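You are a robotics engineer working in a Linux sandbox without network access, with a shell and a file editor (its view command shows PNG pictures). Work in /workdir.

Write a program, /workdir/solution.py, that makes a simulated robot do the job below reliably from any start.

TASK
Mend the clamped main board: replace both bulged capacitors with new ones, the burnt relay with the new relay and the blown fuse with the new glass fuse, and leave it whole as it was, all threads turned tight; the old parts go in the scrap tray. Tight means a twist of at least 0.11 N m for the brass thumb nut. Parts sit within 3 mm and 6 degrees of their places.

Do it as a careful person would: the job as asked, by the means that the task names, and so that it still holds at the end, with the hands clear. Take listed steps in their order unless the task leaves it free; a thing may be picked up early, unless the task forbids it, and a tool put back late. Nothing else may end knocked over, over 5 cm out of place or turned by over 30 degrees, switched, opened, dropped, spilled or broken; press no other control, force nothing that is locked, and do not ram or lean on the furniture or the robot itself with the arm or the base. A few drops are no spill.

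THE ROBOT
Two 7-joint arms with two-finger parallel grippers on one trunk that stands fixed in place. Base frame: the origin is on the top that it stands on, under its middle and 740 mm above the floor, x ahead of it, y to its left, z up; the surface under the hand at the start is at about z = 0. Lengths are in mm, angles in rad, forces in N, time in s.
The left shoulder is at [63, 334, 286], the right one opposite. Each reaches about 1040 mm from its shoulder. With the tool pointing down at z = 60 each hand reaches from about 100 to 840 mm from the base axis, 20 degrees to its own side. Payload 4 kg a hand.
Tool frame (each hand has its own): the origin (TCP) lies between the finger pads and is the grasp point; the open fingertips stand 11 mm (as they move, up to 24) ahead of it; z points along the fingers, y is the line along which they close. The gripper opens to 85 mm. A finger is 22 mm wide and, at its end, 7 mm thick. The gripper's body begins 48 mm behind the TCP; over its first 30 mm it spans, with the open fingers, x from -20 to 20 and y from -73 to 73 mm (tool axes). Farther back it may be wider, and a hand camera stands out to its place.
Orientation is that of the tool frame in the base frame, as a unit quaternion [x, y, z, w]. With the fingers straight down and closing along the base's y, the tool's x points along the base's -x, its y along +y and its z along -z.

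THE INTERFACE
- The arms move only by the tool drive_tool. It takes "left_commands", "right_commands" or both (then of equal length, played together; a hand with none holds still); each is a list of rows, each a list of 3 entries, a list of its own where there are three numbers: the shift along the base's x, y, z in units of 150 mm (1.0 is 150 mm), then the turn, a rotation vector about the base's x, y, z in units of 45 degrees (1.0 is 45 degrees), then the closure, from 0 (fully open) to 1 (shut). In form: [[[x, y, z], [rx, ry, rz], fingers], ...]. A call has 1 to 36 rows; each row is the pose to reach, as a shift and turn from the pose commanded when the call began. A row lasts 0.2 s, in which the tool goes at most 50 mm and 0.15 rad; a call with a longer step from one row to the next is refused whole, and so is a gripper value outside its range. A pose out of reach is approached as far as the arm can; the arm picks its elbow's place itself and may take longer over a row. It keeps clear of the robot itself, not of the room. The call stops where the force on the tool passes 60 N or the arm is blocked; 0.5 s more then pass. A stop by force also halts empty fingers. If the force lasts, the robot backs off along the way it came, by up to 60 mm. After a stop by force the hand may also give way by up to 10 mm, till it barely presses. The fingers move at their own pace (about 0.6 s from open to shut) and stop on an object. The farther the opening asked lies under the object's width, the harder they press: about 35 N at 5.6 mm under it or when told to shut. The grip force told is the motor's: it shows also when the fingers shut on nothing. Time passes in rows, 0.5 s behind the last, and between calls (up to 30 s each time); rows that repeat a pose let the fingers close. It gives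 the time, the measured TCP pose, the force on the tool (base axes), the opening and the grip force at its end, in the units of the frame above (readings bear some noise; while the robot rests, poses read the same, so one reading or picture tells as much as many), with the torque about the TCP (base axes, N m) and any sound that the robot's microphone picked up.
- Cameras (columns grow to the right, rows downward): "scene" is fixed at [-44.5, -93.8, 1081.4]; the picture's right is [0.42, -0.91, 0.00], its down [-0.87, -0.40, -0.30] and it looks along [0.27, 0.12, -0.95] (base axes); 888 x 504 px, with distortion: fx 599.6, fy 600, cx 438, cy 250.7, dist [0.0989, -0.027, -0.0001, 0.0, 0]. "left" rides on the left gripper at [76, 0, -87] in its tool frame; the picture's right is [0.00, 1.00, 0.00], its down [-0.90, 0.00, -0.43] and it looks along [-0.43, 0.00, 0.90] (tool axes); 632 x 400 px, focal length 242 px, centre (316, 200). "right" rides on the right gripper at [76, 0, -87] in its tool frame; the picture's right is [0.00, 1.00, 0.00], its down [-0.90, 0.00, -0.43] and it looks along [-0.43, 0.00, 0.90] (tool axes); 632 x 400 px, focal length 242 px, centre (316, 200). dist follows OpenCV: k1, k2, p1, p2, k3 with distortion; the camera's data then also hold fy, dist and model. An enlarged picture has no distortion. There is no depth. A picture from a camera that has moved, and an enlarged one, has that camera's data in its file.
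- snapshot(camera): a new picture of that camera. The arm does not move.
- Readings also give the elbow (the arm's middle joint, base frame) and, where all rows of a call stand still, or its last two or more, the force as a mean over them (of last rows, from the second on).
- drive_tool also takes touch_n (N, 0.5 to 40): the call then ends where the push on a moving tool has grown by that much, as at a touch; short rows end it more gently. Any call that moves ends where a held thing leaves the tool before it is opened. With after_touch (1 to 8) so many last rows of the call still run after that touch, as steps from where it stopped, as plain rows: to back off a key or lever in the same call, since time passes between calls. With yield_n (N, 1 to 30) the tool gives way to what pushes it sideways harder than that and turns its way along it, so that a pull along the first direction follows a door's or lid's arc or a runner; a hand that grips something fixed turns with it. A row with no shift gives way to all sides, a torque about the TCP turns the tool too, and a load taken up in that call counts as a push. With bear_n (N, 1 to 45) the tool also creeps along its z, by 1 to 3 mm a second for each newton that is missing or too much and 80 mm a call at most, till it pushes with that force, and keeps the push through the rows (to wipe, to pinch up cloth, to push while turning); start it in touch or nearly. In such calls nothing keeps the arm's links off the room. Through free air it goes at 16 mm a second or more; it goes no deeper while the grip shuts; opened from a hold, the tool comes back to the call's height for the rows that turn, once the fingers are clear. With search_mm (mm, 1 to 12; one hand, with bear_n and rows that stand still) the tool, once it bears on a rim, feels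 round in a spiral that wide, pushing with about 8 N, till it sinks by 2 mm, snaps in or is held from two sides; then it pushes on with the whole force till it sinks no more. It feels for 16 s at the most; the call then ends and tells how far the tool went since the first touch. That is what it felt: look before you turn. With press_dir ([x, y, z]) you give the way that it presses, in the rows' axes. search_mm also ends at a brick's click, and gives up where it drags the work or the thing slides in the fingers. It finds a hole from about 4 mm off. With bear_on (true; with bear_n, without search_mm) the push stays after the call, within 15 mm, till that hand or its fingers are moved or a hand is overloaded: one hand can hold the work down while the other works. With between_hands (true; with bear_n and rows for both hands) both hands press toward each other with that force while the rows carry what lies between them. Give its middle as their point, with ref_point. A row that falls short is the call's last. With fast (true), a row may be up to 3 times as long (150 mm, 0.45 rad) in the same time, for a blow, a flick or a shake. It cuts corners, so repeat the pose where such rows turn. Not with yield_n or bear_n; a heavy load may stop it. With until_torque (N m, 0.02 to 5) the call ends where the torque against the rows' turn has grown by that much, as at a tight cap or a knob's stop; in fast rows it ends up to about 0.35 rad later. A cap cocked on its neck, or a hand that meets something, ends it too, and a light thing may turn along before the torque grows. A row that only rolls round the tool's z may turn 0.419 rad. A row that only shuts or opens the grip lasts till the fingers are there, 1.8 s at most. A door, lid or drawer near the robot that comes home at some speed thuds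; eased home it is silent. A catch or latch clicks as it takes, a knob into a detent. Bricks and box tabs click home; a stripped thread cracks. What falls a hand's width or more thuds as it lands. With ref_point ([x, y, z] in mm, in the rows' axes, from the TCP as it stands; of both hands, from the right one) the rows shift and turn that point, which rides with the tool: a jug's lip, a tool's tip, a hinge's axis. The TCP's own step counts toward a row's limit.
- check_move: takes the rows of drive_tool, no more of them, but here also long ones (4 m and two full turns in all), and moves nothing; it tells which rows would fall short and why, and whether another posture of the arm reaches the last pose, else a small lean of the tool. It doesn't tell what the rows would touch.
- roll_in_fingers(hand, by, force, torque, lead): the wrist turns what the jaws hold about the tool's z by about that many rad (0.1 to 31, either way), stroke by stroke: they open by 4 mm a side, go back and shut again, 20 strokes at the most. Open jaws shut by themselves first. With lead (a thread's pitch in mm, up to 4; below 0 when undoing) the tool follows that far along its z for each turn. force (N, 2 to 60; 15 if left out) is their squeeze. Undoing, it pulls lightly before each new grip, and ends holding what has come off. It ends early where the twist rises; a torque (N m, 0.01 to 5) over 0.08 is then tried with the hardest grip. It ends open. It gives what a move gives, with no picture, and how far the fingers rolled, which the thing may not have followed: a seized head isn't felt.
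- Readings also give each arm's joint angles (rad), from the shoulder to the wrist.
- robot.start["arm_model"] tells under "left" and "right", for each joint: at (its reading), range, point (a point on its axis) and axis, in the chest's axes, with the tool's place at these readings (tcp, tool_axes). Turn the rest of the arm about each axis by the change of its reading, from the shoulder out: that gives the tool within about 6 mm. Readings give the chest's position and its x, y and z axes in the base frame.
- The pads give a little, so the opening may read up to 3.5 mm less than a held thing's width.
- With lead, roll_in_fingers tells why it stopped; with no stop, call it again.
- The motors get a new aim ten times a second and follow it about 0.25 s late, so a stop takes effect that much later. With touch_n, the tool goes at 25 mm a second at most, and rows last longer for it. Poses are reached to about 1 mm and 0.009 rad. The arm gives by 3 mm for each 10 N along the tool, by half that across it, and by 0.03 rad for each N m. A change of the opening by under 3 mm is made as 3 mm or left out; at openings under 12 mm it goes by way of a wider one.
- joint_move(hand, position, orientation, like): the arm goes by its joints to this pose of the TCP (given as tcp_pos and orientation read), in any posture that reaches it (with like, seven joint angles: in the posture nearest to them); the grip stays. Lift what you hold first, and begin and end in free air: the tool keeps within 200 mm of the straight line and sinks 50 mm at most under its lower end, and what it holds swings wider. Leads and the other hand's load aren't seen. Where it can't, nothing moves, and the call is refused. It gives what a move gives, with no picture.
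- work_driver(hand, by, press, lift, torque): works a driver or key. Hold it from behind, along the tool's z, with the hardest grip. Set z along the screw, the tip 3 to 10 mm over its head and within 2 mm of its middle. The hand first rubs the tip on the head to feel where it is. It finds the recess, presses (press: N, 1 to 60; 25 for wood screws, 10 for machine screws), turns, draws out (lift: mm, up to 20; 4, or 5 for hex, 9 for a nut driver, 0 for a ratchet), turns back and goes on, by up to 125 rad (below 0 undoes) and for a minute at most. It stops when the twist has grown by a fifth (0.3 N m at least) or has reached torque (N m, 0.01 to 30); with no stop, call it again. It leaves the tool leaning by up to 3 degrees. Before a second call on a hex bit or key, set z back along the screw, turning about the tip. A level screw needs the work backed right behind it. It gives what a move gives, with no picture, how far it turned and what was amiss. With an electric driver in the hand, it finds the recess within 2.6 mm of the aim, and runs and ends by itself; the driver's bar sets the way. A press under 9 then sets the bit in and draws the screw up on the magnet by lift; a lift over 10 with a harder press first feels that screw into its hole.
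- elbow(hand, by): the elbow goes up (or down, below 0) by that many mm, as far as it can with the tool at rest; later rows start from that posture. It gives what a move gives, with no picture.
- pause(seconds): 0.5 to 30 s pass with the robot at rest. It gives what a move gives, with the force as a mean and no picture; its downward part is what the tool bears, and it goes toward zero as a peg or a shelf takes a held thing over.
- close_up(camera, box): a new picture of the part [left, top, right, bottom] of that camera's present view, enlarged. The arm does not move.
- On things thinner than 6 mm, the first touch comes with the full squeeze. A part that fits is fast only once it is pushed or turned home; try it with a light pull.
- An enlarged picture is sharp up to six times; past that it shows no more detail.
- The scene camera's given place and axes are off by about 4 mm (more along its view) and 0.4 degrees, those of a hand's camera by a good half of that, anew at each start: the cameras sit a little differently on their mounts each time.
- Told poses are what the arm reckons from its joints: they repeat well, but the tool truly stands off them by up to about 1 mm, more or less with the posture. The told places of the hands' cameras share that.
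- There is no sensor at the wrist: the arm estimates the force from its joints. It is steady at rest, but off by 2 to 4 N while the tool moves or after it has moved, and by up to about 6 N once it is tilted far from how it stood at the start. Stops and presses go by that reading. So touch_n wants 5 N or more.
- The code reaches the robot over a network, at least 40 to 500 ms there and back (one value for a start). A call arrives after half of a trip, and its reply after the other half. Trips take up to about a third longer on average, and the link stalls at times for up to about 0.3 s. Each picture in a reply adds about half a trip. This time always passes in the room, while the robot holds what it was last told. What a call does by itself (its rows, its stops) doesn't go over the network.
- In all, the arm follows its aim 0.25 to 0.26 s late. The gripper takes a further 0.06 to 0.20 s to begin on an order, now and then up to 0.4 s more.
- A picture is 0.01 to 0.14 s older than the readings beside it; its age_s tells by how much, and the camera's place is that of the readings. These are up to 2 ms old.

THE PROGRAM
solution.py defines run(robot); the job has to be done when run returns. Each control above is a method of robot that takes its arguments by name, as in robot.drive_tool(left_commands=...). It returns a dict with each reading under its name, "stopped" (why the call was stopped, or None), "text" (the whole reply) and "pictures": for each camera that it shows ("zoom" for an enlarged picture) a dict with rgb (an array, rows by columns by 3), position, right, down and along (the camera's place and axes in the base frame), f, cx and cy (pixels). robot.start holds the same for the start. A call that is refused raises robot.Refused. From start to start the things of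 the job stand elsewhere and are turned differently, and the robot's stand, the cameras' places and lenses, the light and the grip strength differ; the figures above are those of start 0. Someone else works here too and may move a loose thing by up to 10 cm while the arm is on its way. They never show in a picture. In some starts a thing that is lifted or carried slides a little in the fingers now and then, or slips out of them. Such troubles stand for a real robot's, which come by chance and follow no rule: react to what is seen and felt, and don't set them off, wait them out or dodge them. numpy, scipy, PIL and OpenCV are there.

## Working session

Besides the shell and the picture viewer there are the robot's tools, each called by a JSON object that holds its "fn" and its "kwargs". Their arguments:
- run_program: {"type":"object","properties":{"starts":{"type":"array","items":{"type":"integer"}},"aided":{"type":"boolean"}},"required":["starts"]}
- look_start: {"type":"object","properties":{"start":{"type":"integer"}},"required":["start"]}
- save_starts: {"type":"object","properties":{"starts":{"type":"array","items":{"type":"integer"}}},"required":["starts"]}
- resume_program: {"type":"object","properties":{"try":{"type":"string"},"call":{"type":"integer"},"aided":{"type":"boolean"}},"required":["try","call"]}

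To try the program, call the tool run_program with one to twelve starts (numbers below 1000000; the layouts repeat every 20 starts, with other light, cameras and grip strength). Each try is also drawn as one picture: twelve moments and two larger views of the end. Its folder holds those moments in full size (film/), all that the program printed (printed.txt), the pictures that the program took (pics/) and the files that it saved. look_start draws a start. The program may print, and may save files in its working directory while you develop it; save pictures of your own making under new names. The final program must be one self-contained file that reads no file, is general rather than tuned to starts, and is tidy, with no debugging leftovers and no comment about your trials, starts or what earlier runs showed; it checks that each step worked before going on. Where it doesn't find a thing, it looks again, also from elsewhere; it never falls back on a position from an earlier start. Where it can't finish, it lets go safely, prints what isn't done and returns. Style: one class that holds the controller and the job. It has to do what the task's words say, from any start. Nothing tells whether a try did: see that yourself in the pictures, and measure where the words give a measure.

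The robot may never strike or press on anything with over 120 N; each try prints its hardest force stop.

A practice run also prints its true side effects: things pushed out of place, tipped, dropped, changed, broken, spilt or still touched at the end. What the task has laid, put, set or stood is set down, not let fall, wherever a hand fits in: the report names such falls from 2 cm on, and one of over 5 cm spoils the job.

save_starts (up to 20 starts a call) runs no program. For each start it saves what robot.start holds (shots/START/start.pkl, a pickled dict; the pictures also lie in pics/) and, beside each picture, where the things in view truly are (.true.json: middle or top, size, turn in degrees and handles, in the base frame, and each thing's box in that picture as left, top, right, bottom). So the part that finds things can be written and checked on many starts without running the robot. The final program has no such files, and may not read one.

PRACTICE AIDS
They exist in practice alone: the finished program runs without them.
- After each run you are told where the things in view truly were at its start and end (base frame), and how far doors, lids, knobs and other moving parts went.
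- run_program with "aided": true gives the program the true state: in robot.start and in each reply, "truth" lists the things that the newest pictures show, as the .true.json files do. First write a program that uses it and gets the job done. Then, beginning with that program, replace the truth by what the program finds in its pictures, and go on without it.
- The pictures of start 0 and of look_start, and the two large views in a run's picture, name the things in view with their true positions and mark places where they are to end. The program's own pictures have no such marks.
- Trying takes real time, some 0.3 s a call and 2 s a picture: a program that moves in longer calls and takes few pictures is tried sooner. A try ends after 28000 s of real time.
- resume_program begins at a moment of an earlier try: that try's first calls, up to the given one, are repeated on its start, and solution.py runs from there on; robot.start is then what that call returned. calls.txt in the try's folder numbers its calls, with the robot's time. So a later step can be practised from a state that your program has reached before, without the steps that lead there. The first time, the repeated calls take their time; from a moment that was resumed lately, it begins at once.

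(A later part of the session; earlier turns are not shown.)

```bash
cd /workdir && cat src/p2_vision.py
```

```text
    # ---------------------------------------------------------------- pictures

    @staticmethod
    def told_camera(picture):
        axes = np.c_[picture["right"], picture["down"], picture["along"]]
        return pose(picture["position"], Rotation.from_matrix(axes).as_matrix())

    @staticmethod
    def tones_of(rgb):
        """log(red / green), log(blue / green) and log(green) of each pixel."""
        red, green, blue = np.log(blur(rgb.astype(np.float32), 0.8) + 6).transpose(2, 0, 1)
        return np.dstack([red - green, blue - green, green])

    def colour_cast(self, picture):
        tones = self.tones_of(picture["rgb"])
        grey = (norm(tones[..., :2]) < 0.25) & (tones[..., 2] > 4) & (tones[..., 2] < 5.4)
        return np.float32([*np.median(tones[grey, :2], axis=0), 0])

    def view_of(self, camera, picture):
        told = self.told_camera(picture)
        return {"camera": camera, "rgb": picture["rgb"], "tones": self.tones_of(picture["rgb"]) - self.cast[camera],
                "told": told, "dist": picture.get("dist"),
                "pose": told @ self.mount_error.get(camera, np.eye(4)),
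                "focal": np.array([picture["f"], picture.get("fy", picture["f"])], float),
                "centre": np.array([picture["cx"], picture["cy"]], float)}

    def look(self, camera):
        return self.view_of(camera, self.call("snapshot", camera=camera)["pictures"][camera])

    def enlarge(self, camera, points, margin=1.15):
        """An enlarged picture of some points from where the camera stands, or None if they are out of view."""
        whole = self.view_of(camera, self.robot.start["pictures"][camera])
        if camera in OTHER:
            whole["pose"] = self.tool(camera) @ self.mount[camera] @ self.mount_error[camera]
        size = np.array(whole["rgb"].shape[1::-1], float)
        pixels = self.project(whole, points)
        middle = (pixels.min(axis=0) + pixels.max(axis=0)) / 2
        if (middle < 0).any() or (middle > size).any():
            return None
        half = size / 2 * np.clip((np.ptp(pixels, axis=0) / size).max() * margin, 1 / 6, 1)
        middle = np.clip(middle, half, size - half)
        box = [int(round(value)) for value in (*(middle - half), *(middle + half))]
        return self.view_of(camera, self.call("close_up", camera=camera, box=box)["pictures"]["zoom"])

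    @staticmethod
    def project(view, points):
        local = (np.asarray(points, float) - view["pose"][:3, 3]) @ view["pose"][:3, :3]
        flat = local[..., :2] / np.maximum(local[..., 2:], 1e-3)
        if view["dist"] is not None:
            square = np.minimum((flat ** 2).sum(axis=-1, keepdims=True), 1.5)
            flat = flat * (1 + view["dist"][0] * square + view["dist"][1] * square ** 2)
        return view["centre"] + view["focal"] * flat

    @staticmethod
    def rays(view, pixels):
        """The directions in which a camera sees some pixels."""
        flat = bent = (np.asarray(pixels, float) - view["centre"]) / view["focal"]
        for _ in range(0 if view["dist"] is None else 4):
            square = (flat ** 2).sum(axis=-1, keepdims=True)
            flat = bent / (1 + view["dist"][0] * square + view["dist"][1] * square ** 2)
        return unit(np.concatenate([flat, np.ones_like(flat[..., :1])], axis=-1) @ view["pose"][:3, :3].T)

    @staticmethod
    def coloured(tones, colour):
        """How far, from 0 to 1, some tones show a colour."""
        hue, spread, faint, full, washed = COLOURS[colour]
        along, across = np.moveaxis(tones[..., :2] @ turn("z", hue)[:2, :2].astype(np.float32), -1, 0)
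        along = along - (1.8 + spread / 8) * np.maximum(np.abs(across) - 0.03 - along * spread / 57, 0)
        along /= 1 - washed * np.clip((tones[..., 2] - 5.3) / 0.2, 0, 1)
        return np.clip((along - faint) / (full - faint), 0, 1)

    # ---------------------------------------------------------------- the board and the cameras

    def board_guesses(self, views, step=5.0):
        """Frames at which the views show the board's pattern, the likeliest first."""
        spots = lattice(np.arange(-100, 950, step), np.arange(-800, 800, step))
        local = lattice(np.arange(-220, 221, step), np.arange(-220, 221, step))
        plans = [np.max([sample(self.coloured(view["tones"], colour), self.project(view, spots + [0, 0, height]))
                         for view in views], axis=0) for colour, height, _ in BOARD_PATTERN]
        found = []
        for heading in range(0, 360, 10):
            x, y, _ = np.moveaxis(carry(turn("z", -heading), local), -1, 0)
            scores = 0
            for plan, (_, _, patches) in zip(plans, BOARD_PATTERN):
                kernel = np.zeros(x.shape, np.float32)
                for x0, x1, y0, y1, weight in patches:
                    kernel[(x > x0) & (x < x1) & (y > y0) & (y < y1)] = weight
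                scores = scores + cv2.filter2D(plan, -1, kernel, borderType=cv2.BORDER_CONSTANT)
            for _ in range(3):
                best = np.unravel_index(scores.argmax(), scores.shape)
                found.append((scores[best], shift(*spots[best]) @ turn("z", heading)))
                scores[norm(spots - spots[best]) < 150] = -np.inf
        guesses = []
        for _, frame in sorted(found, key=lambda each: -each[0]):
            if all(norm(frame[:3, 3] - other[:3, 3]) > 60 for other in guesses):
                guesses.append(frame)
        return guesses

    def dark_spots(self, view, top, step=0.4):
        """Small dark spots in the plane of a frame, in that frame."""
        xs, ys = np.arange(-100, 100, step), np.arange(-140, 140, step)
        grey = sample(view["tones"][..., 2] + 10, self.project(view, carry(top, lattice(xs, ys))))
        depth = blur(cv2.morphologyEx(grey, cv2.MORPH_BLACKHAT, np.ones((13, 13))), 2)
        sharp = blur(grey, 5) - blur(grey, 2)
        rows, columns = np.nonzero((sharp == cv2.dilate(sharp, np.ones((9, 9)))) & (sharp > 0.06) & (depth > 0.2))
        near = np.arange(-5, 6)
        spots = []
        for row, column in zip(rows, columns):
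            weights = np.maximum(sharp[row - 5:row + 6, column - 5:column + 6] - 0.3 * sharp[row, column], 0)
            if weights.shape == (11, 11):
                offset = np.array([near @ weights.sum(axis=1), near @ weights.sum(axis=0)]) / weights.sum()
                spots.append((xs[row], ys[column]) + step * offset)
        return np.reshape(spots, (-1, 2))

    @staticmethod
    def grow_grid(spots, seed):
        """The spots that form a square grid with the seed, and their places in it."""
        around = spots[np.argsort(norm(spots - seed))[1:5]] - seed
        if np.abs(norm(around / DOT_PITCH) - 1).max() > 0.3 or norm(around.sum(axis=0)) > 1.5:
            return spots[:0], spots[:0]
        across = around[np.argmax(around[:, 0])]
        along = around[np.argmax(around @ (-across[1], across[0]))]
        places = (spots - seed) @ np.linalg.pinv([across, along])
        for reach in (1, 2, 4, 7, 12, 21):
            fits = (norm(places - places.round()) < 0.16) & (np.abs(places).max(axis=1) < reach + 0.5)
            mapping = cv2.findHomography(spots[fits], places[fits].round())[0] if fits.sum() > 6 else None
            if mapping is None:
                return spots[:0], spots[:0]
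            places = cv2.perspectiveTransform(spots[None], mapping)[0]
        fits = norm(places - places.round()) < 0.09
        return spots[fits], places[fits].round()

    def read_dots(self, view, cover):
        """The dots of a cover that lies about there: their points on it and their pixels; None if too few show."""
        height = BODIES["cover"][3]
        top = cover @ shift(z=height)
        spots = self.dark_spots(view, top) if view else ()
        if len(spots) < 30:
            return None
        spots, places = max((self.grow_grid(spots, seed) for seed in spots[np.argsort(norm(spots))[:150:3]]),
                            key=lambda grid: len(grid[0]))
        best = (29, None, None)
        for places in (places, places @ [[0, 1], [-1, 0]]):
            for corner in product(range(-21, 2), repeat=2):
                points = (places - corner - (2.5, 10)) * DOT_PITCH
                inside = (np.abs(points) < DOT_PITCH * (3, 10.5)).all(axis=1)
                if inside.sum() > best[0]:
                    points = points * np.sign((points * spots)[inside].sum())
                    score = inside.sum() - norm((points - spots)[inside]).mean() / 500
                    best = max(best, (score, points[inside], spots[inside]), key=lambda each: each[0])
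        _, points, spots = best
        if points is None:
            return None
        return np.c_[points, np.full(len(points), height)], self.project(view, carry(top, np.c_[spots, 0 * spots[:, 0]]))

    def calibrate(self, hand, sightings, cover):
        """Finds how the camera sits on its mount from (view, dots) of the cover, and returns the cover's frame."""
        spread = np.r_[[2.0] * 3, [0.004] * 3, 50, 50, 1, np.tile([0.35] * 3 + [0.0008] * 3, len(sightings))]

        def parts(values):
            values = values * spread
            return twist(values[:6]), cover @ twist([*values[6:8], 0, 0, 0, values[8]]), values[9:].reshape(-1, 6)

        def errors(values):
            mount_error, frame, wobbles = parts(values)
            misses = [(self.project({**view, "pose": view["told"] @ twist(wobble) @ mount_error}, carry(frame, points))
                       - pixels).ravel() for (view, (points, pixels)), wobble in zip(sightings, wobbles)]
            return np.concatenate([*misses, values])

        self.mount_error[hand], frame, _ = parts(least_squares(errors, np.zeros(len(spread))).x)
        return frame

    def place_leaflet(self, views):
        """Finds the leaflet that leans behind the board by its bright outline, and makes it an obstacle."""
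        half, length, lean = LEAFLET
        rim = [((0, y, z), (0, 0, inward)) for y in np.linspace(10 - half, half - 10, 24)
               for z, inward in ((0, 1), (length, -1))]
        rim += [((0, side * half, z), (0, -side, 0)) for z in np.linspace(10, length - 10, 18) for side in (1, -1)]
        points, inward = np.array(rim).swapaxes(0, 1)
        best = np.array([215.0, 0.0, 0.0])
        for band, steps, counts in ((9, (8, 10, 3), (11, 22, 8)), (5, (2, 2.5, 0.7), (6, 6, 6))):
            tries = best + np.array(list(product(*(np.arange(-count, count + 1) for count in counts)))) * steps
            feet = np.array([self.board @ shift(x, y) @ turn("z", heading) for x, y, heading in tries])
            scores = 0
            for view in views:
                bright = blur(view["tones"][..., 2], band / 7)
                inner, outer = (sample(bright, self.project(view, carry(feet @ turn("y", lean), points + step * inward)))
                                for step in (band, -band))
                scores += np.where(np.minimum(inner, outer) > 3.9, np.clip(inner - outer, -0.1, 0.25), 0).sum(axis=1)
            best, foot = tries[scores.argmax()], feet[scores.argmax()]
        self.solids["leaflet"] = [solid(foot @ turn("y", lean), -5, 8, -half - 3, half + 3, 0, length + 3),
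                                  solid(foot, 0, 193, -half - 3, half + 3, 0, 4),
                                  solid(foot, 60, 193, -half - 3, half + 3, 0, 110)]

    # ---------------------------------------------------------------- fitting shapes to pictures

    def edge_map(self, view, name, middle, softness, plain=False):
        """A view reduced to the directions of its edges and of the rise of a thing's colour, blurred by so many mm."""
        kind = kind_of(name)
        pixels = max(softness * view["focal"][0] / norm(middle - view["pose"][:3, 3]), 0.7)
        shrink, tinted = min(1, 1.5 / pixels), has_colour(name)
        colour = self.coloured(view["tones"], kind) if tinted else 0 * view["tones"][..., 0]
        layers = np.dstack([view["tones"] * (1, 1, 0.6), colour]).astype(np.float32)
        layers = blur(cv2.resize(layers, None, fx=shrink, fy=shrink, interpolation=cv2.INTER_AREA), pixels * shrink)
        down, right = np.gradient(layers, axis=(0, 1))
        slopes, near = right + 1j * down, np.ones((7, 7))
        lines = (slopes[..., :3] ** 2).sum(axis=2) / (cv2.dilate(norm(slopes[..., :3]) ** 2, near) + 4e-4)
        rise = slopes[..., 3] / (cv2.dilate(np.abs(slopes[..., 3]), near) + 0.05)
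        chart = {**view, "focal": view["focal"] * shrink, "centre": (view["centre"] + 0.5) * shrink - 0.5,
                 "edges": np.dstack([lines, rise]).astype(np.complex64).view(np.float32), "tinted": tinted,
                 "kind": kind, "bits": WIREFRAMES[kind][not plain]}
        for corners in view.get("masks", ()):
            cv2.fillConvexPoly(chart["edges"], cv2.convexHull(self.project(chart, corners).round().astype(np.int32)), 0)
        return chart

    @staticmethod
    def bits_in_sight(chart, frames):
        """Pairs of a frame and a bit of edge that shows; how clearly it does, and which side has the colour."""
        points, _, lefts, rights, looks = np.split(chart["bits"], 5, axis=1)
        creased, tinted, marked = looks.T
        eyes = carry(inverse(frames), [chart["pose"][:3, 3]])[:, 0].astype(np.float32)
        left, right = (eyes @ normals.T - (points * normals).sum(axis=1) for normals in (lefts, rights))
        outline = (left > 0) != (right > 0)
        clarity = np.where(outline, 1, creased * np.clip(np.minimum(left, right) * (3 / norm(eyes))[:, None] - 0.6, 0, 1))
        which, bit = np.nonzero(clarity)
        half_x, half_y, radius, _ = BODIES[chart["kind"]]
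        under, sight = COLLAR[1] * (chart["kind"] == "nut") - points[bit, 2], eyes[which] - points[bit]
        x, y = np.abs(points[bit, :2] + sight[:, :2] * (under / np.maximum(sight[:, 2], 1e-3))[:, None]).T
        covered = np.hypot(np.maximum(x - half_x + radius, 0), np.maximum(y - half_y + radius, 0)) <= radius
        which, bit = (each[~covered | (under < 0.1)] for each in (which, bit))
        sides = np.where(outline[which, bit], tinted[bit] * np.sign(left[which, bit]), marked[bit])
        return which, bit, clarity[which, bit], sides * chart["tinted"]

    def support(self, chart, frames):
        """For each frame: the length of the thing's edges that an edge map bears out, and of those that should show."""
        if len(frames) > 400:
            return np.hstack([self.support(chart, part) for part in np.array_split(frames, 1 + len(frames) // 400)])
        which, bit, clarity, sides = self.bits_in_sight(chart, frames)
        seen = (inverse(chart["pose"]) @ frames).astype(np.float32)[which, :3]
        points, strides = (np.einsum("nij,nj->ni", seen[:, :, :3], chart["bits"][bit, at:at + 3]) for at in (0, 3))
        points += seen[:, :, 3]
        flat = points[:, :2] / points[:, 2:]
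        across = (strides[:, :2] - flat * strides[:, 2:]) @ (-1j, 1)
        lengths = np.abs(across) + 1e-6
        pixels = chart["centre"] + chart["focal"] * flat
        values = sample(chart["edges"], np.pad(pixels, ((0, 1000 - len(bit) % 1000), (0, 0))).reshape(-1, 1000, 2))
        lines, rise = values.reshape(-1, 4)[:len(bit)].view(np.complex64).T
        lines, rise = (lines * np.conj(across / lengths) ** 2).real, (rise * np.conj(across / lengths)).real
        lengths *= clarity * ((pixels > 0) & (pixels < chart["edges"].shape[1::-1])).all(axis=1)
        borne = lengths * np.where(sides, (lines + sides * rise) / 2, lines)
        return np.array([np.bincount(which, each, len(frames)) for each in (borne, lengths)])

    def merit(self, charts, frames):
        return sum((1, -0.2) @ self.support(chart, frames) for chart in charts)

    def misprint(self, view, frames):
        """For each frame of a capacitor: how badly the white print on its sleeve suits the view, glare allowed for."""
        blue, red = self.coloured(view["tones"], "capacitor"), view["tones"][..., 0] + view["tones"][..., 2]
        points, normals = carry(frames, SLEEVE[:, :3]), SLEEVE[:, 3:6] @ frames[:, :3, :3].swapaxes(1, 2)
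        sight, pixels = view["pose"][:3, 3] - points, self.project(view, points)
        facing = np.clip((normals * unit(sight)).sum(axis=2) - 0.2, 0, 0.4)
        weights = facing[0] * sample(blue, pixels[:1])[0] + 1e-9
        white = np.clip(2 * (red - weights @ sample(red, pixels[:1])[0] / weights.sum()) - 0.9, 0, 1) * (1 - blue)
        seen = sample(blur(white.astype(np.float32), 0.8 * view["focal"][0] / norm(sight[0, 0])), pixels)
        return (facing * np.where(seen > SLEEVE[:, 6], 0.8, 2.5) * (seen - SLEEVE[:, 6]) ** 2).sum(axis=1)

    def climb(self, levels, placing, values, width):
        """Improves six values by sampling round them, on ever finer edge maps; returns their merit and them.

        Placing turns the values into a frame; each is likely to lie within 1 of zero, and within width of its best.
        """
        covariance = 0
        for level, charts in enumerate(levels):
            covariance += np.eye(6) * np.square(width * 0.45 ** level)
            for _ in range(4):
                steps = self.random.multivariate_normal(np.zeros(6), covariance, 32)
                tries = values + np.vstack([steps, -steps])
                best = tries[np.argsort(norm(tries) ** 2 - self.merit(charts, placing(tries)))[:8]] - values
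                values, covariance = values + best.mean(axis=0), 0.3 * covariance + 0.7 * best.T @ best / 8
        return self.merit(levels[-1], placing(values[None]))[0] - values @ values, values

    def best_few(self, merits, frames, count, gap):
        """The indices of the best frames that lie apart from each other."""
        kept = []
        for index in np.argsort(-merits)[:300]:
            if len(kept) < count and all(self.apart(frames[index], frames[other]) > gap for other in kept):
                kept.append(index)
        return kept

    def locate(self, views, name, starts, basis, spread, known=False):
        """A thing's pose near one of the starts, and the share of its edges that the views bear out.

        It may be shifted along and turned about the axes of the basis; spread tells how far (mm, degrees).
        If its pose is known, it takes clear signs to believe that the thing is another way round.
        """
        kind, middle = kind_of(name), middle_of(name, starts[0])
        grain = max(1, BODIES[kind][0] / 30)
        spread = np.array(spread) * [1, 1, 1, *[np.pi / 180] * 3]
        fine = np.minimum(1, grain * np.array([0.8] * 3 + [0.04] * 3) / spread)

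        def levels(views, *softnesses, plain=False):
            return [[self.edge_map(view, name, middle, grain * softness, plain) for view in views]
                    for softness in softnesses]

        def round_(start):
            return lambda values: basis @ twist(values * spread) @ inverse(basis) @ start

        rough = levels(views, *((1.2, 0.8, 0.5) if kind in ("fuse", "nut") else (2.2, 1.2, 0.7)), plain=True)
        count, each = len(starts), max(40, 600 // len(starts))
        starts = np.repeat(starts, each, axis=0)
        tries = self.random.normal(0, 1.1, (len(starts), 6))
        frames = round_(starts)(tries)
        merits = self.merit(rough[0], frames) - norm(tries) ** 2
        if count > 1:  # only the best try from each start goes on
            merits[merits < np.repeat(merits.reshape(count, each).max(axis=1), each)] = -np.inf
        found = [(*self.climb(rough, round_(starts[index]), tries[index], 0.6), starts[index])
                 for index in self.best_few(merits, frames, 6 if count > 1 else 3, 6)]
        _, values, start = max(found, key=lambda each: each[0])
        frame = round_(start)(values)
        if len(views) > 1:
            own = [self.climb(levels([view], 1, 0.5, plain=True), lambda six: round_(frame)(six * fine), 0 * values, 1.5)
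                   for view in views]
            views = [{**view, "pose": frame @ inverse(round_(frame)(six * fine)) @ view["pose"]}
                     for view, (_, six) in zip(views, own)]
        sharp, centre = levels(views, 0.5, 0.3), shift(z=BODIES[kind][3] / 2)
        turns = centre @ np.array(LIKENESSES.get(kind, [np.eye(4)])) @ inverse(centre)
        if kind == "capacitor" and not known:  # the outline may have been taken to run along the inside of the stripe
            turns = np.concatenate([turns, turns @ shift(x=-3)])
        doubts = known * np.minimum((norm(difference(np.eye(4), turns)[1]) / 0.25) ** 2, 9 if kind == "relay" else 25)
        if kind == "capacitor" and name not in REPLACEMENTS:
            doubts += sum(self.misprint(view, frame @ turns) for view in views)
        found = [(self.climb(sharp, round_(start @ turns[index]), values, fine), index)
                 for index in self.best_few(self.merit(sharp[0], frame @ turns) - doubts, turns, 4, 12)]
        (_, values), index = max(found, key=lambda each: each[0][0] - doubts[each[1]])
        frame = round_(start @ turns[index])(values)
        borne, shown = sum(self.support(chart, frame[None])[:, 0] for chart in sharp[0])
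        if kind == "fuse":
            frame, rims = self.along_fuse(views[0], frame)
            borne = min(borne, rims * shown)
        return frame, borne / max(shown, 20)

    def along_fuse(self, view, frame, step=0.1):
        """A fuse's pose slid along its axis till the rims of its caps meet edges; how clear the weakest rim is."""
        x, y, _ = carry(inverse(frame), view["pose"][:3, 3])
        arcs, slides = np.arctan2(y, x) + np.linspace(-0.9, 0.9, 15), np.arange(-90, 91) * step
        ring = 3 * np.c_[np.cos(arcs), np.sin(arcs), 0 * arcs]
        rims = []
        for height in FUSE_RINGS:
            before, after = (sample(view["tones"] + np.float32(10), self.project(
                view, carry(frame, ring + np.outer(height + slides + side, UP)[:, None]))) for side in (-0.3, 0.3))
            change = (norm(after - before) * (np.minimum(before, after)[..., 2] > 10)).mean(axis=1)
            rims.append(change / (change + 0.12))
        best = np.argmax(blur(np.sum(rims, axis=0), 2)[:, 0] - np.abs(slides) / 30)
        return frame @ shift(z=slides[best]), np.min(rims, axis=0)[best]

    def by_disc(self, view, frame):
        """A new capacitor's pose as seen from its top: by the bright disc, the outline of its foot and the cross.

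        The rating is printed a little nearer to the side opposite the stripe, which tells which way round it is.
        """
        rgb, eye = blur(view["rgb"].astype(np.float32), 0.8), view["pose"][:3, 3]

        def change(frames, points, others):
            first, second = (sample(rgb, self.project(view, carry(frames, each))) for each in (points, others))
            return first - second

        def clearest(frames, contrasts):
            return frames[np.argmax((contrasts / np.sqrt(np.abs(contrasts) + 10)).mean(axis=1))]

        def ring(radius, z, angles):
            return np.c_[radius * np.cos(angles), radius * np.sin(angles), z + 0 * angles]

        def cross(aside):
            arm = lattice(np.arange(2, 6.6, 0.5), [aside], DISC[1])[:, 0]
            return np.vstack([carry(turn("z", heading), arm) for heading in range(0, 360, 90)])

        shifts = np.array(list(product(np.linspace(-1.5, 1.5, 11), np.linspace(-3, 3, 21), np.linspace(-8, 8, 9))))
        tilts = np.radians(list(product(np.linspace(-10, 10, 41), np.linspace(-2, 2, 9))))
        for span in (1, 0.5, 0.15, 0.05):
            band, (x, y, _) = max(0.1, 0.3 * span), carry(inverse(frame), eye)
            ray = unit(carry(frame, DISC[1] * UP) - eye)
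            side = unit(np.cross(ray, frame[:3, 2]))
            steps = span * shifts @ [side, np.cross(ray, side), ray * (1 if span > 0.2 else 2)]
            frames = twist(np.c_[steps, 0 * steps]) @ frame
            rims = (ring(DISC[0] + out, DISC[1], np.arange(48) * np.pi / 24) for out in (-band, band))
            frame = clearest(frames, change(frames, *rims)[..., 0])
            steps, top = span * tilts @ [side, np.cross(frame[:3, 2], side)], shift(*carry(frame, DISC[1] * UP))
            frames = top @ twist(np.c_[0 * steps, steps]) @ inverse(top) @ frame
            rims = (ring(10.7 + out, 0.3 - out, np.arctan2(y, x) + np.linspace(-1.15, 1.15, 25)) for out in (-band, band))
            frame = clearest(frames, norm(change(frames, *rims)))
        frames = frame @ np.array([turn("z", roll) for roll in np.arange(-35, 35.1, 0.5)])
        frame = clearest(frames, np.minimum(*(change(frames, cross(aside), cross(0))[..., 0] for aside in (0.6, -0.6))))
        side = np.sign(carry(inverse(frame), eye)[1])
        strips = (np.vstack([ring(11, z, side * np.radians(angle + np.arange(-4, 5))) for z in np.arange(5, 35, 0.3)])
                  for angle in (79, 101))
        right, wrong = (np.abs(change(frame[None], strip, strip + 0.8 * UP)).mean() for strip in strips)
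        return frame @ turn("z", 180 * (wrong > 1.5 * right + 2))

    @staticmethod
    def resting_poses(kind):
        """The ways that a plain body can rest with its middle at the origin."""
        half_x, half_y, radius, height = BODIES[kind]
        poses = []
        for tilt, roll in product(RESTS[kind], (0, 90) if kind == "relay" else (0,)):
            upright = tilt != 90
            headings = [0] if upright and radius == half_x else range(0, 360 if kind == "nut" else 180, 15)
            if not (upright and roll):
                poses += [turn("z", heading) @ turn("x", tilt) @ turn("z", roll) @ shift(z=-height / 2)
                          for heading in headings]
        return np.array(poses)

    def best_pose(self, views, name, middle):
        """Of all the ways that a thing may rest round a point, the one that suits the views best, and how well."""
        kind, basis = kind_of(name), shift(*middle)
        loose = basis @ self.resting_poses(kind)
        flat = np.array([shift(z=-lowest(name, frame, pins=False)) @ frame for frame in loose])
        if kind in ("tray", "foam"):
            return self.locate(views, name, flat, basis, (12, 12, 0.02, 0.02, 0.02, 8))
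        frame, share = self.locate(views, name, loose, basis, (3, 3, 2.5, 8, 8, 8))
        if lowest(name, frame) < 15:
            lying, borne = self.locate(views, name, flat, basis, (3, 3, 0.3, 0.5, 0.5, 8))
            if borne + 0.03 * max(1, -lowest(name, frame)) > share:
                return shift(z=-lowest(name, lying, pins=False)) @ lying, borne + 0.03
        return frame, share
```

```bash
cd /workdir && cat src/p2x_finding.py
```

```text
    # ---------------------------------------------------------------- finding things

    def view_from(self, hand, target, distance, headings=range(0, 360, 45), slants=(14, 30, 0), skip=()):
        """Moves a hand's camera to a clear sight of a point, preferring the earlier slants; tells whether it could."""
        sight, eye = turn("y", -14)[:3, 2], self.mount[hand][:3, 3]
        ways = list(product(headings, enumerate(slants), (distance, 0.8 * distance, 1.25 * distance)))
        tools = np.array([shift(*target) @ turn("z", heading) @ turn("y", 14 - slant) @ DOWN
                          @ shift(*-(eye + far * sight)) for heading, (_, slant), far in ways])
        lines = np.linspace(carry(tools, [eye])[:, 0], target, 40, axis=1)
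        spread = np.broadcast_to(np.linspace(14, 4, 40)[:, None], lines.shape[:2] + (1,))
        room = self.gaps(np.concatenate([lines, spread], axis=2), skip, self.body(OTHER[hand]))
        room = np.where(norm(lines - target) > 22, room, FAR).min(axis=1)
        options = [(0.7 * rank + (far != distance) + max(0, 4 - gap) / 3, [tool])
                   for (_, (rank, _), far), tool, gap in zip(ways, tools, room) if gap > -2]
        try:
            self.approach(hand, options, slack=8)
        except NoWay:
            return False
        return True

    def standing_out(self, view, name):
        """How far, from 0 to 1, each pixel has a thing's colour or, if it has none, differs from what is round it."""
        if has_colour(name):
            return self.coloured(view["tones"], kind_of(name))
        shrink = min(1, view["pose"][2, 3] / view["focal"][0] / 2.4)
        small = cv2.resize(view["rgb"], None, fx=shrink, fy=shrink, interpolation=cv2.INTER_AREA)
        ground = cv2.resize(cv2.medianBlur(small, 25), view["rgb"].shape[1::-1])
        change = self.tones_of(view["rgb"]) - self.tones_of(ground)
        return np.clip(-change[..., 2] / 1.1 if name in REPLACEMENTS else norm(change) / 0.4, 0, 1)

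    def blobs(self, view, name):
        """The rays toward patches that look like a thing, and the solid angles that these fill."""
        mask = (blur(self.standing_out(view, name), 1) > 0.45).astype(np.uint8)
        size = 1 + 2 * int(view["focal"][0] / 150)
        _, _, stats, centres = cv2.connectedComponentsWithStats(
            cv2.morphologyEx(mask, cv2.MORPH_CLOSE, np.ones((size, size))))
        large = np.flatnonzero(stats[1:, cv2.CC_STAT_AREA] >= 10) + 1
        rays = self.rays(view, centres[large])
        return rays, stats[large, cv2.CC_STAT_AREA] / view["focal"].prod() * (rays @ view["pose"][:3, 2]) ** 3

    def lookalikes(self, name):
        """The middle and the size of each other thing that might be taken for this one and lies at a known place."""
        def alike(other):
            if has_colour(name):
                return kind_of(other) in COLOURS and abs(COLOURS[kind_of(other)][0] - COLOURS[kind_of(name)][0]) < 25
            return BODIES[kind_of(other)][0] < 20

        return [(middle_of(other, frame), max(BODIES[kind_of(other)][0], BODIES[kind_of(other)][3] / 2))
                for other, frame in self.things.items() if other != name and other not in self.astray and alike(other)]

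    def in_tray(self, point):
        return "tray" in self.things and (np.abs(carry(inverse(self.things["tray"]), point)) < (72, 57, 30)).all()

    def spots_of(self, view, name):
        """Where the view shows patches of a thing's look and size, at places where such a thing may lie."""
        kind, eye = kind_of(name), view["pose"][:3, 3]
        half_x, half_y, _, height = BODIES[kind]
        area, rise = 2 * half_x * max(height, 2 * half_y), min(half_y, height / 2)
        unlikely = ("headroom", "leaflet", "trunk", "next bench", "walls", "tall parts", "studs")
        likely = [each for each in (*self.solids, *self.things) if each not in unlikely]
        spots = []
        for ray, filled in zip(*self.blobs(view, name)):
            line = np.c_[eye + np.outer(np.arange(40, 1500, 3), ray), np.full(487, rise)]
            steps = np.flatnonzero(self.gaps(line, [*unlikely, name]) < 0)
            if len(steps) and self.gaps(line[:steps[0] + 1] * [1, 1, 1, 0], likely).min() > -12:
                spot = line[steps[0], :3]
                x, y, _ = carry(inverse(self.board), spot)
                known = any(norm(np.cross(ray, middle - eye)) < size + 2 and norm(middle - spot) < 2 * size + rise
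                            for middle, size in self.lookalikes(name))
                known |= kind == "capacitor" and name not in REPLACEMENTS and self.in_tray(spot)
                if 0.25 < filled * norm(spot - eye) ** 2 / area < 2.2 and x > -350 and y < 400 and not known:
                    spots.append(spot)
        return spots

    def sightings(self, hand, name, spot):
        """Looks at a spot from ever new sides; yields the views in which a thing shows well, and where these put it."""
        half_x, _, _, height = BODIES[kind_of(name)]
        around = (max(half_x, height / 2) + 22) * np.vstack([np.eye(3), -np.eye(3)])
        slants, guess, seen = (14, 30) if half_x > 30 else (32, 20, 8), spot, []
        for heading in (0, 120, 240, 60, 180, 300):
            if not self.view_from(hand, spot, 190 + half_x, heading + np.array([0, 20, -20]), slants, [name]):
                continue
            view = self.enlarge(hand, spot + around)
            (rays, filled), eye = self.blobs(view, name), view["pose"][:3, 3]
            if len(rays):
                best = np.argmax(filled / (1 + (norm(np.cross(rays, spot - eye)) / half_x) ** 4))
                seen.append((filled[best] * norm(spot - eye) ** 2, np.eye(3) - np.outer(rays[best], rays[best]), view))
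            clear = [each for each in seen if each[0] > 0.55 * max(area for area, _, _ in seen)]
            spot = np.linalg.solve(np.eye(3) / 100 + sum(across for _, across, _ in clear),
                                   guess / 100 + sum(across @ view["pose"][:3, 3] for _, across, view in clear))
            yield [view for _, _, view in clear], spot

    def examine(self, name, spot):
        """Looks at a spot from several sides; the pose of the thing if that is what lies there, else None."""
        large = BODIES[kind_of(name)][0] > 30
        wanted, least = (1, 0.4) if large else (2 + (kind_of(name) == "relay"), SEEN)
        views, found, tried = [], [], 0
        for hand in self.free_hands():
            if not views:
                self.work_with(hand)
                for views, spot in self.sightings(hand, name, spot):
                    if not views:
                        return None
                    if len(views) >= wanted and views[-1] is not tried:
                        found.append(self.best_pose(views[-3:], name, spot))
                        tried = views[-1]
                        if not 0.7 * least < found[-1][1] < 0.4 or len(found) > 2:
                            break
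        if not views:
            return None
        frame, share = max(found or [self.best_pose(views, name, spot)], key=lambda each: each[1])
        known = any(norm(middle_of(name, frame) - middle) < 0.7 * size for middle, size in self.lookalikes(name))
        buried = self.gaps(np.r_[middle_of(name, frame), 0][None], self.things)[0] < -2
        return frame if share > least and not known and not buried else None

    def search(self, name):
        """Finds a thing: first in what the cameras show as they stand, then from places round where it last was."""
        self.astray.add(name)
        last = middle_of(name, self.things[name]) if name in self.things else carry(self.board, (0, -200, 0))
        stations = carry(self.board, [(x, y, 20) for x in (-110, 110) for y in (-400, -220, -40, 140, 290)])
        stations = [None, last * [1, 1, 0] + [0, 0, 30], *sorted(stations, key=lambda station: norm(station - last))]
        marks = [] if has_colour(name) or name == "cover" else self.first_views
        marks = [spot for view in marks for spot in self.spots_of(view, name) if norm((spot - last)[:2]) > 30]
        seen = []
        for station in stations:
            hands = self.free_hands()
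            if station is None:
                cameras = [*hands, "scene"]
            else:
                cameras = next(([hand] for hand in hands if self.work_with(hand) or self.view_from(hand, station, 280)), [])
            for view in [self.look(camera) for camera in cameras]:
                if name == "cover":
                    frames = (self.cover_in(view, self.things[name]),)
                else:
                    spots = sorted(self.spots_of(view, name), key=lambda spot: norm(spot - last))
                    spots = [spot for spot in spots if all(norm(spot - other) > 20 for other in seen)
                             and all(norm(spot - mark) > 9 for mark in marks)][:5]
                    seen += spots
                    frames = (self.examine(name, spot) for spot in spots)
                for frame in frames:
                    if frame is not None:
                        self.things[name] = frame
                        return self.astray.remove(name)
        raise RuntimeError(f"the {name} is nowhere to be seen")

    def cover_in(self, view, guess, least=121):
        """The cover's pose from its dots, or None if fewer than so many show."""
        dots = self.read_dots(view, guess)
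        if dots is None or len(dots[0]) < least:
            return None
        top = guess @ shift(z=BODIES["cover"][3])
        points, spread = dots[0] - (0, 0, BODIES["cover"][3]), np.array([20, 20, 20, 0.1, 0.1, 0.3])
        six = least_squares(lambda six: np.r_[(self.project(view, carry(top @ twist(six), points)) - dots[1]).ravel(),
                                              six / spread / 10], np.zeros(6), x_scale=spread).x
        return top @ twist(six) @ shift(z=-BODIES["cover"][3])

    def glance(self, hand, name):
        """Checks on a thing from where the hand stands and corrects its pose.

        A thing that doesn't show has to be looked for, unless that has just found it here and the view is merely poor.
        """
        frame = self.things[name]
        if name in self.fitted and name in self.seats:
            self.things[name] = self.bias[hand] @ self.seats[name]
            return
        view, seen = self.enlarge(hand, corners_of(name, frame, 8)), None
        if view and name == "cover":
            seen = self.cover_in(view, frame, 60)
        elif view:
            spread = (1.5, 1.5, 0.2, 0.3, 0.3, 1) if name in self.fitted else (3, 3, 0.3, 0.7, 0.7, 6)
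            seen, share = self.locate([view], name, [frame], shift(*middle_of(name, frame)), spread, True)
            seen = seen if share > SEEN else None
        if seen is not None:
            self.things[name] = seen
        elif norm(middle_of(name, frame) - self.missed.get(name, np.inf)) > 5:
            self.missed[name] = middle_of(name, frame)
            self.astray.add(name)
            raise RuntimeError(f"the {name} is no longer where it was")

    def measure_hold(self, hand):
        """Measures how a part sits between the fingers, as against the pose that the hand is told to hold."""
        name, grip = self.held[hand]
        tool, across = self.tool(hand), self.tool(hand)[:3, 1]
        frame = tool @ grip
        view = self.enlarge(hand, corners_of(name, frame, 6), 1)
        if name == "cover":
            frame = self.cover_in(view, frame, 40)
        elif kind_of(name) == "fuse":
            frame = self.along_fuse(view, tool @ self.pinched(name, grip))[0]
        else:
            frame = tool @ self.pinched(name, grip)
            along = frame[:3, 2] if abs(grip[1, 2]) < 0.7 else frame[:3, 0]
            axes = np.c_[np.cross(across, along), across, along]
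            pad = rings(11, 4, 0, -15, fingertip(self.opening(hand)))
            view["masks"] = [carry(tool @ shift(y=side * (self.opening(hand) / 2 + 2.5)), pad) for side in (1, -1)]
            spread = (2.5, 1.2, 2.5, 0.7, 6, 4 if kind_of(name) == "capacitor" else 0.7)
            for _ in range(3):
                before = middle_of(name, frame)
                frame, share = self.locate([view], name, [frame], pose(before, axes), spread, True)
                if norm(middle_of(name, frame) - before) < 2.5:
                    break
            if kind_of(name) == "capacitor" and name not in REPLACEMENTS and (
                    unit(view["pose"][:3, 3] - carry(frame, DISC[1] * UP)) @ frame[:3, 2] > 0.55):
                frame = self.by_disc(view, frame)
            frame = frame if share > GLIMPSED else None
        if frame is not None:
            self.held[hand] = name, inverse(self.aim[hand]) @ frame

    def sight_in_hand(self, looker, frame, name):
        """The pose of a part that the other hand holds out, from about that frame."""
        view = self.enlarge(looker, corners_of(name, frame, 8))
        if view:
            frame, share = self.locate([view], name, [frame], shift(*middle_of(name, frame)), (3, 3, 3, 4, 4, 4), True)
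            if share > SEEN:
                return frame
        raise RuntimeError(f"the {looker} camera does not make out the {name}")

    def find_holes(self, hand, kind, seat, step=0.1):
        """A socket's frame as the hand's camera sees it."""
        view = self.enlarge(hand, carry(seat, rings(16, 12, 0, 0)))
        offsets = np.arange(-60, 61) * step
        size = tuple(int(side / step) // 2 * 2 + 1 for side in HOLES[kind][::-1])
        scores = 0
        for x, y in PINS[kind]:
            tones = sample(view["tones"], self.project(view, carry(seat, lattice(x + offsets, y + offsets))))
            bright = np.ascontiguousarray(tones[..., 2] + tones[..., 0])
            scores += cv2.blur(bright, (size[0] + 10, size[1] + 10)) - cv2.blur(bright, size)
        scores = scores[35:-35, 35:-35]
        row, column = np.unravel_index(scores.argmax(), scores.shape)
        return seat @ shift(offsets[35 + row], offsets[35 + column]) if scores.max() > 0.05 * len(PINS[kind]) else seat

    def find_bulged(self):
        """Names the two capacitors whose tops are most stained as the bulged ones."""
        names = [name for name in self.seats if kind_of(name) == "capacitor"]
        tops = np.array([carry(self.seats[name], lattice(range(-5, 6), range(-5, 6), 41)) for name in names])
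        self.work_with(RIGHT)
        for heading in range(0, 360, 90):
            if self.view_from(RIGHT, tops.mean(axis=(0, 1, 2)), 200, (heading, heading + 30, heading - 30)):
                view = self.enlarge(RIGHT, tops.reshape(-1, 3), 1.5)
                tones = np.array([sample(view["tones"], self.project(view, top)).mean(axis=(0, 1)) for top in tops])
                stain = tones[:, 0] - tones[:, 1]
                if np.median(stain) - stain.min() > 0.25:
                    self.first_views += [self.look(RIGHT), self.look("scene")]
                    del names[stain.argmin()]
                    for name, bulged in zip(names, REPLACEMENTS):
                        self.seats[bulged], self.things[bulged] = self.seats.pop(name), self.things.pop(name)
                        self.fitted ^= {name, bulged}
                    return
        raise RuntimeError("no two capacitors look bulged")

    def shows_stripe(self, name):
        """Tells whether a plugged capacitor has its stripe on the side where its frame has it."""
        frame = self.things[name]
        headings = heading_of(frame) + np.array([0, 25, -25, 50, -50])
        for hand in sorted(OTHER, key=self.height):
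            self.work_with(hand)
            if self.view_from(hand, middle_of(name, frame), 170, headings, (42, 30), [name]):
                view = self.enlarge(hand, corners_of(name, frame, 8))
                seen = self.locate([view], name, [frame], shift(*middle_of(name, frame)), (1, 1, 0.5, 0.5, 0.5, 5))[0]
                return seen[:3, 0] @ frame[:3, 0] > 0
        raise RuntimeError(f"no camera gets a sight of the {name}")

    def tray_spots(self, hand):
        """Brings a hand over the tray and checks on that; returns spots (crowding, point) on its floor."""
        self.work_with(hand)
        for _ in range(3):
            tray = self.things["tray"]
            if not self.view_from(hand, middle_of("tray", tray), 230, slants=(14, 26), skip=self.things):
                break
            view = self.enlarge(hand, corners_of("tray", tray, 10))
            tray, share = self.locate([view], "tray", [tray], shift(*middle_of("tray", tray)), (6, 6, 0.02, 0.02, 0.02, 4))
            floor = carry(tray, lattice(np.arange(-72, 73, 3), np.arange(-57, 58, 3), 10))
            free = sample(self.coloured(view["tones"], "tray"), self.project(view, floor)) > 0.4
            if share > SEEN and free.mean() > 0.5:
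                self.things["tray"] = tray
                room = 3 * cv2.distanceTransform(np.pad(free, 1).astype(np.uint8), cv2.DIST_L2, 3)[1:-1, 1:-1]
                return [(max(0, 32 - room[row, column]) / 4, floor[row, column] - (0, 0, 6))
                        for row in range(10, 39, 7) for column in (10, 19, 28)]
            self.search("tray")
        raise NoWay(f"the {hand} hand does not get to the tray")
```

```bash
cd /workdir && sed -n 345,361p src/p0_head.py; sed -n 1,190p src/p1_motion.py
```

```text
        self.board = None
        self.bias = {hand: np.eye(4) for hand in OTHER}  # from the board to where each arm reckons it to be
        self.seats = {}  # where each of the board's parts belongs
        self.things = {}  # the pose of each part that is not in a hand
        self.fitted = set()  # parts that are fast in their places
        self.astray = set()  # parts that have to be looked for
        self.wound = dict.fromkeys(NUTS, 0.0)  # how far each nut has been screwed on again
        self.first_views = []  # of the bench before any small part was moved
        self.missed = {}  # where a hand's camera last failed to make each part out
        self.solids = {
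            "bench": [solid(np.eye(4), -2000, 2000, -2000, 2000, -500, 0)],
            "headroom": [solid(np.eye(4), -2000, 2000, -2000, 2000, 950, 2000)],
            "trunk": [solid(np.eye(4), -50, 50, -50, 50, 0, 80, 50),
                      solid(np.eye(4), -120, 83, -26, 26, 66, 108),
                      solid(shift(z=104) @ turn("y", -14), -24, 24, -24, 24, 0, 700, 24),
                      solid(np.eye(4), -320, -20, -120, 120, 640, 950)],
        }

    # ---------------------------------------------------------------- readings

    def call(self, control, **arguments):
        reply = getattr(self.robot, control)(**arguments)
        self.now.update(reply)
        return reply

    def tool(self, hand):
        return pose(self.now[hand + "_tcp_pos"], Rotation.from_quat(self.now[hand + "_orientation"]).as_matrix())

    def joints(self, hand):
        return np.array(self.now[hand + "_joint angles"], float)

    def opening(self, hand):
        return float(self.now[hand + "_opening"])

    def force(self, hand):
        return np.array(self.now[hand + "_wrist_force"], float)

    def height(self, hand):
        return float(self.now[hand + "_tcp_pos"][2])

    def heard(self, *sounds):
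        lines = [line for line in self.now["text"].splitlines() if "heard" in line]
        return any(sound in line for line in lines for sound in sounds)

    # ---------------------------------------------------------------- kinematics

    def read_arm(self, hand):
        model, chest = self.robot.start["arm_model"][hand], np.array(self.robot.start["chest position"])
        axes = unit(np.array(model["axis"], float))
        cross = np.cross(axes[:, None], -np.eye(3))
        tool_axes = Rotation.from_matrix(np.array(model["tool_axes"]).T).as_matrix()
        return {"at": np.array(model["at"]), "range": np.array(model["range"]), "axes": axes, "cross": cross,
                "points": np.array(model["point"]) + chest, "tool": pose(np.array(model["tcp"]) + chest, tool_axes)}

    def forward(self, hand, joints):
        """Tool poses, joint points and joint axes for a stack of postures."""
        arm = self.arms[hand]
        angles = (joints - arm["at"])[:, :, None, None]
        steps = np.eye(3) + np.sin(angles) * arm["cross"] + (1 - np.cos(angles)) * (arm["cross"] @ arm["cross"])
        frames = np.tile(np.eye(4), (len(joints), 1, 1))
        points, axes = np.empty((2, len(joints), 7, 3))
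        for i, (point, axis) in enumerate(zip(arm["points"], arm["axes"])):
            points[:, i] = frames[:, :3, :3] @ point + frames[:, :3, 3]
            axes[:, i] = frames[:, :3, :3] @ axis
            frames[:, :3, :3] = frames[:, :3, :3] @ steps[:, i]
            frames[:, :3, 3] = points[:, i] - frames[:, :3, :3] @ point
        return frames @ arm["tool"], points, axes

    def converge(self, hand, joints, goals, rounds, inset=0.0):
        """Least-norm steps toward the goals, as the arm takes them; also how well each posture serves."""
        low, high = self.arms[hand]["range"].T
        for _ in range(rounds):
            tools, points, axes = self.forward(hand, joints)
            way, rotation = difference(tools, goals)
            error = np.hstack([way / 300, rotation])
            jacobian = np.concatenate([np.cross(axes, tools[:, None, :3, 3] - points) / 300, axes], axis=2)
            square = jacobian.transpose(0, 2, 1) @ jacobian
            damping = 1e-5 + 0.02 * (error ** 2).sum(axis=1)[:, None, None]
            step = (jacobian @ np.linalg.solve(square + damping * np.eye(6), error[..., None]))[..., 0]
            step *= np.minimum(1, 0.5 / np.maximum(np.abs(step).max(axis=1), 1e-9))[:, None]
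            joints = np.clip(joints + step, low + inset, high - inset)
        ease = np.minimum(np.sqrt(np.abs(np.linalg.eigvalsh(square)[:, 0])),
                          2 * np.minimum(joints - low, high - joints).min(axis=1))
        return joints, np.where(norm(error) < 0.004, ease, 0.0)

    @staticmethod
    def fill_in(tracks):
        """Tracks of poses with the straight ways between them filled in."""
        filled = [tracks[:, 0]]
        for start, goal in zip(tracks.swapaxes(0, 1), tracks.swapaxes(0, 1)[1:]):
            way, rotation = difference(start, goal)
            count = int(np.ceil(max(norm(way).max() / 14, norm(rotation).max() / 0.2, 1)))
            for share in np.arange(1, count + 1) / count:
                step = start.copy()
                step[:, :3, :3] = Rotation.from_rotvec(rotation * share).as_matrix() @ start[:, :3, :3]
                step[:, :3, 3] += way * share
                filled.append(step)
        return np.stack(filled, axis=1)

    def follow(self, hand, joints, tracks):
        """The postures that the arm passes along filled-in tracks, and the least ease on the way."""
        passed, least = [], np.ones(len(joints))
        for goals in tracks.swapaxes(0, 1):
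            joints, ease = self.converge(hand, joints, goals, 3)
            passed.append(joints)
            least = np.minimum(least, ease)
        return np.stack(passed, axis=1), least

    # ---------------------------------------------------------------- clearance

    @staticmethod
    def hand_shape(width):
        """Balls (x, y, z, radius) that cover the gripper, camera and wrist, in the tool's frame."""
        half, tip, shut = width / 2, fingertip(width), 1 - width / 85
        finger = [(x, half + y, tip, 0) for x in (-11, 0, 11) for y in (0, 6.6)]
        finger += [(x, half + 3.3, tip - back, 3.4) for x in (-8, 8) for back in (4, 12, 21, 30)]
        finger += [(x, half + 10, tip - back, 3.7) for x in (-4, 4) for back in (10, 17, 24, 31)]
        finger += [(x, half + y, tip - back, 6.5) for x in (-8, 8) for y, back in ((9, 41), (17, 46), (25.5, 50))]
        finger += [(x, half + 7, tip - 58, 8) for x in (-13, 13)]
        knuckle, elbow = np.array([half + 25.5, tip - 50]), np.array([65 - 8 * shut, 22 * shut - 86])
        finger += [(x, *(knuckle + (elbow - knuckle) * share), 9) for x in (-7, 7) for share in (0.33, 0.67, 1)]
        finger += [(0, 21, -75, 26), (62, 24, -153, 31)]
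        middle = [(83, 0, -98, 26), (55, 0, -115, 15), (-42, 0, -104, 31), (0, 0, -112, 44), (0, 0, -150, 47),
                  (0, 0, -190, 47), (0, 0, -230, 47), (0, 0, -270, 56), (0, 0, -309, 68)]
        return np.vstack([finger, np.array(finger) * [1, -1, 1, 1], middle])

    @staticmethod
    def part_shape(name):
        """Balls that cover a part, in its own frame."""
        half_x, half_y, _, height = BODIES[kind_of(name)]
        radius = min(half_x, half_y, height / 2, 13)
        low = radius - PIN_LENGTH * (kind_of(name) in PINS)
        spans = ((radius - half_x, half_x - radius), (radius - half_y, half_y - radius), (low, height - radius))
        counts = [int(np.ceil((b - a) / (1.6 * radius))) + 1 for a, b in spans]
        centres = list(product(*(np.linspace(*span, count) for span, count in zip(spans, counts))))
        return np.c_[centres, np.full(len(centres), 1.25 * radius)]

    def load_shape(self, hand):
        """Balls that cover what the hand holds, in the tool's frame."""
        if not self.held[hand]:
            return np.zeros((0, 4))
        name, grip = self.held[hand]
        return self.placed(self.part_shape(name), grip)

    @staticmethod
    def placed(shape, frames):
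        centres = carry(frames, shape[:, :3])
        return np.concatenate([centres, np.broadcast_to(shape[:, 3:], centres.shape[:-1] + (1,))], axis=-1)

    @staticmethod
    def arm_shape(points):
        """Balls over the column (4), the upper arm (7) and the forearm (4) for stacks of joint points."""
        shoulder, elbow, wrist = points[:, 1], points[:, 3], points[:, 5]
        centres = [points[:, 0] * [1, 1, 0] + [0, 0, z] for z in (25, 85, 145, 205)]
        centres += [shoulder + (elbow - shoulder) * share for share in (0, 0.17, 0.33, 0.5, 0.67, 0.83, 1)]
        centres += [elbow + (wrist - elbow) * share for share in (0.2, 0.4, 0.6, 0.8)]
        radii = np.array([58, 58, 58, 64, 80, 76, 68, 64, 68, 78, 86, 78, 66, 60, 66], float)
        return np.concatenate([np.stack(centres, axis=1), np.tile(radii[:, None], (len(points), 1, 1))], axis=2)

    def body(self, hand, joints=None, width=None):
        """Balls over a whole arm, as it stands or in the given posture."""
        tools, points, _ = self.forward(hand, np.array([self.joints(hand) if joints is None else joints]))
        shape = self.hand_shape(self.opening(hand) if width is None else width)
        if joints is None:
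            shape = np.vstack([shape, self.load_shape(hand)])
        return np.vstack([self.arm_shape(points)[0], self.placed(shape, tools[0])])

    def obstacles(self, skip=()):
        found = [each for name, solids in self.solids.items() if name not in skip for each in solids]
        for name, frame in self.things.items():
            if name not in skip and name not in self.astray:
                half_x, half_y, radius, height = BODIES[kind_of(name)]
                if name == "tray":
                    found += [solid(frame, side * half_x - 2.5, side * half_x + 2.5, -half_y, half_y, 0, height)
                              for side in (0.98, -0.98)]
                    found += [solid(frame, -half_x, half_x, side * half_y - 2.5, side * half_y + 2.5, 0, height)
                              for side in (0.98, -0.98)]
                    height = 4
                found.append(solid(frame, -half_x, half_x, -half_y, half_y, 0, height, radius))
        return found

    def gaps(self, balls, skip=(), others=None):
        """The distance from each ball to the nearest obstacle or other ball."""
        centres, radii = balls[..., :3].reshape(-1, 3), balls[..., 3].reshape(-1)
        gaps = np.full(len(radii), FAR)
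        low, high = (centres - radii[:, None] - FAR).T.copy(), (centres + radii[:, None] + FAR).T.copy()

        def near(middle, reach):
            close = (low[2] < middle[2] + reach[2]) & (high[2] > middle[2] - reach[2])
            for axis in (0, 1):
                close &= (low[axis] < middle[axis] + reach[axis]) & (high[axis] > middle[axis] - reach[axis])
            return np.flatnonzero(close)

        for frame, half, radius in self.obstacles(skip):
            which = near(frame[:3, 3], np.abs(frame[:3, :3]) @ half + radius)
            if len(which):
                x, y, z = (np.abs((centres[which] - frame[:3, 3]) @ frame[:3, :3]) - half).T
                flat = np.hypot(np.maximum(x, 0), np.maximum(y, 0)) + np.minimum(np.maximum(x, y), 0) - radius
                gap = np.hypot(np.maximum(flat, 0), np.maximum(z, 0)) + np.minimum(np.maximum(flat, z), 0)
                gaps[which] = np.minimum(gaps[which], gap - radii[which])
        for group in [] if others is None else np.array_split(others, 1 + len(others) // 14):
            first, last = (group[:, :3] - group[:, 3:]).min(axis=0), (group[:, :3] + group[:, 3:]).max(axis=0)
            which = near((first + last) / 2, (last - first) / 2)
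            if len(which):
                gap = (norm(centres[which, None] - group[:, :3]) - group[:, 3]).min(axis=1)
                gaps[which] = np.minimum(gaps[which], gap - radii[which])
        return gaps.reshape(balls.shape[:-1])
```

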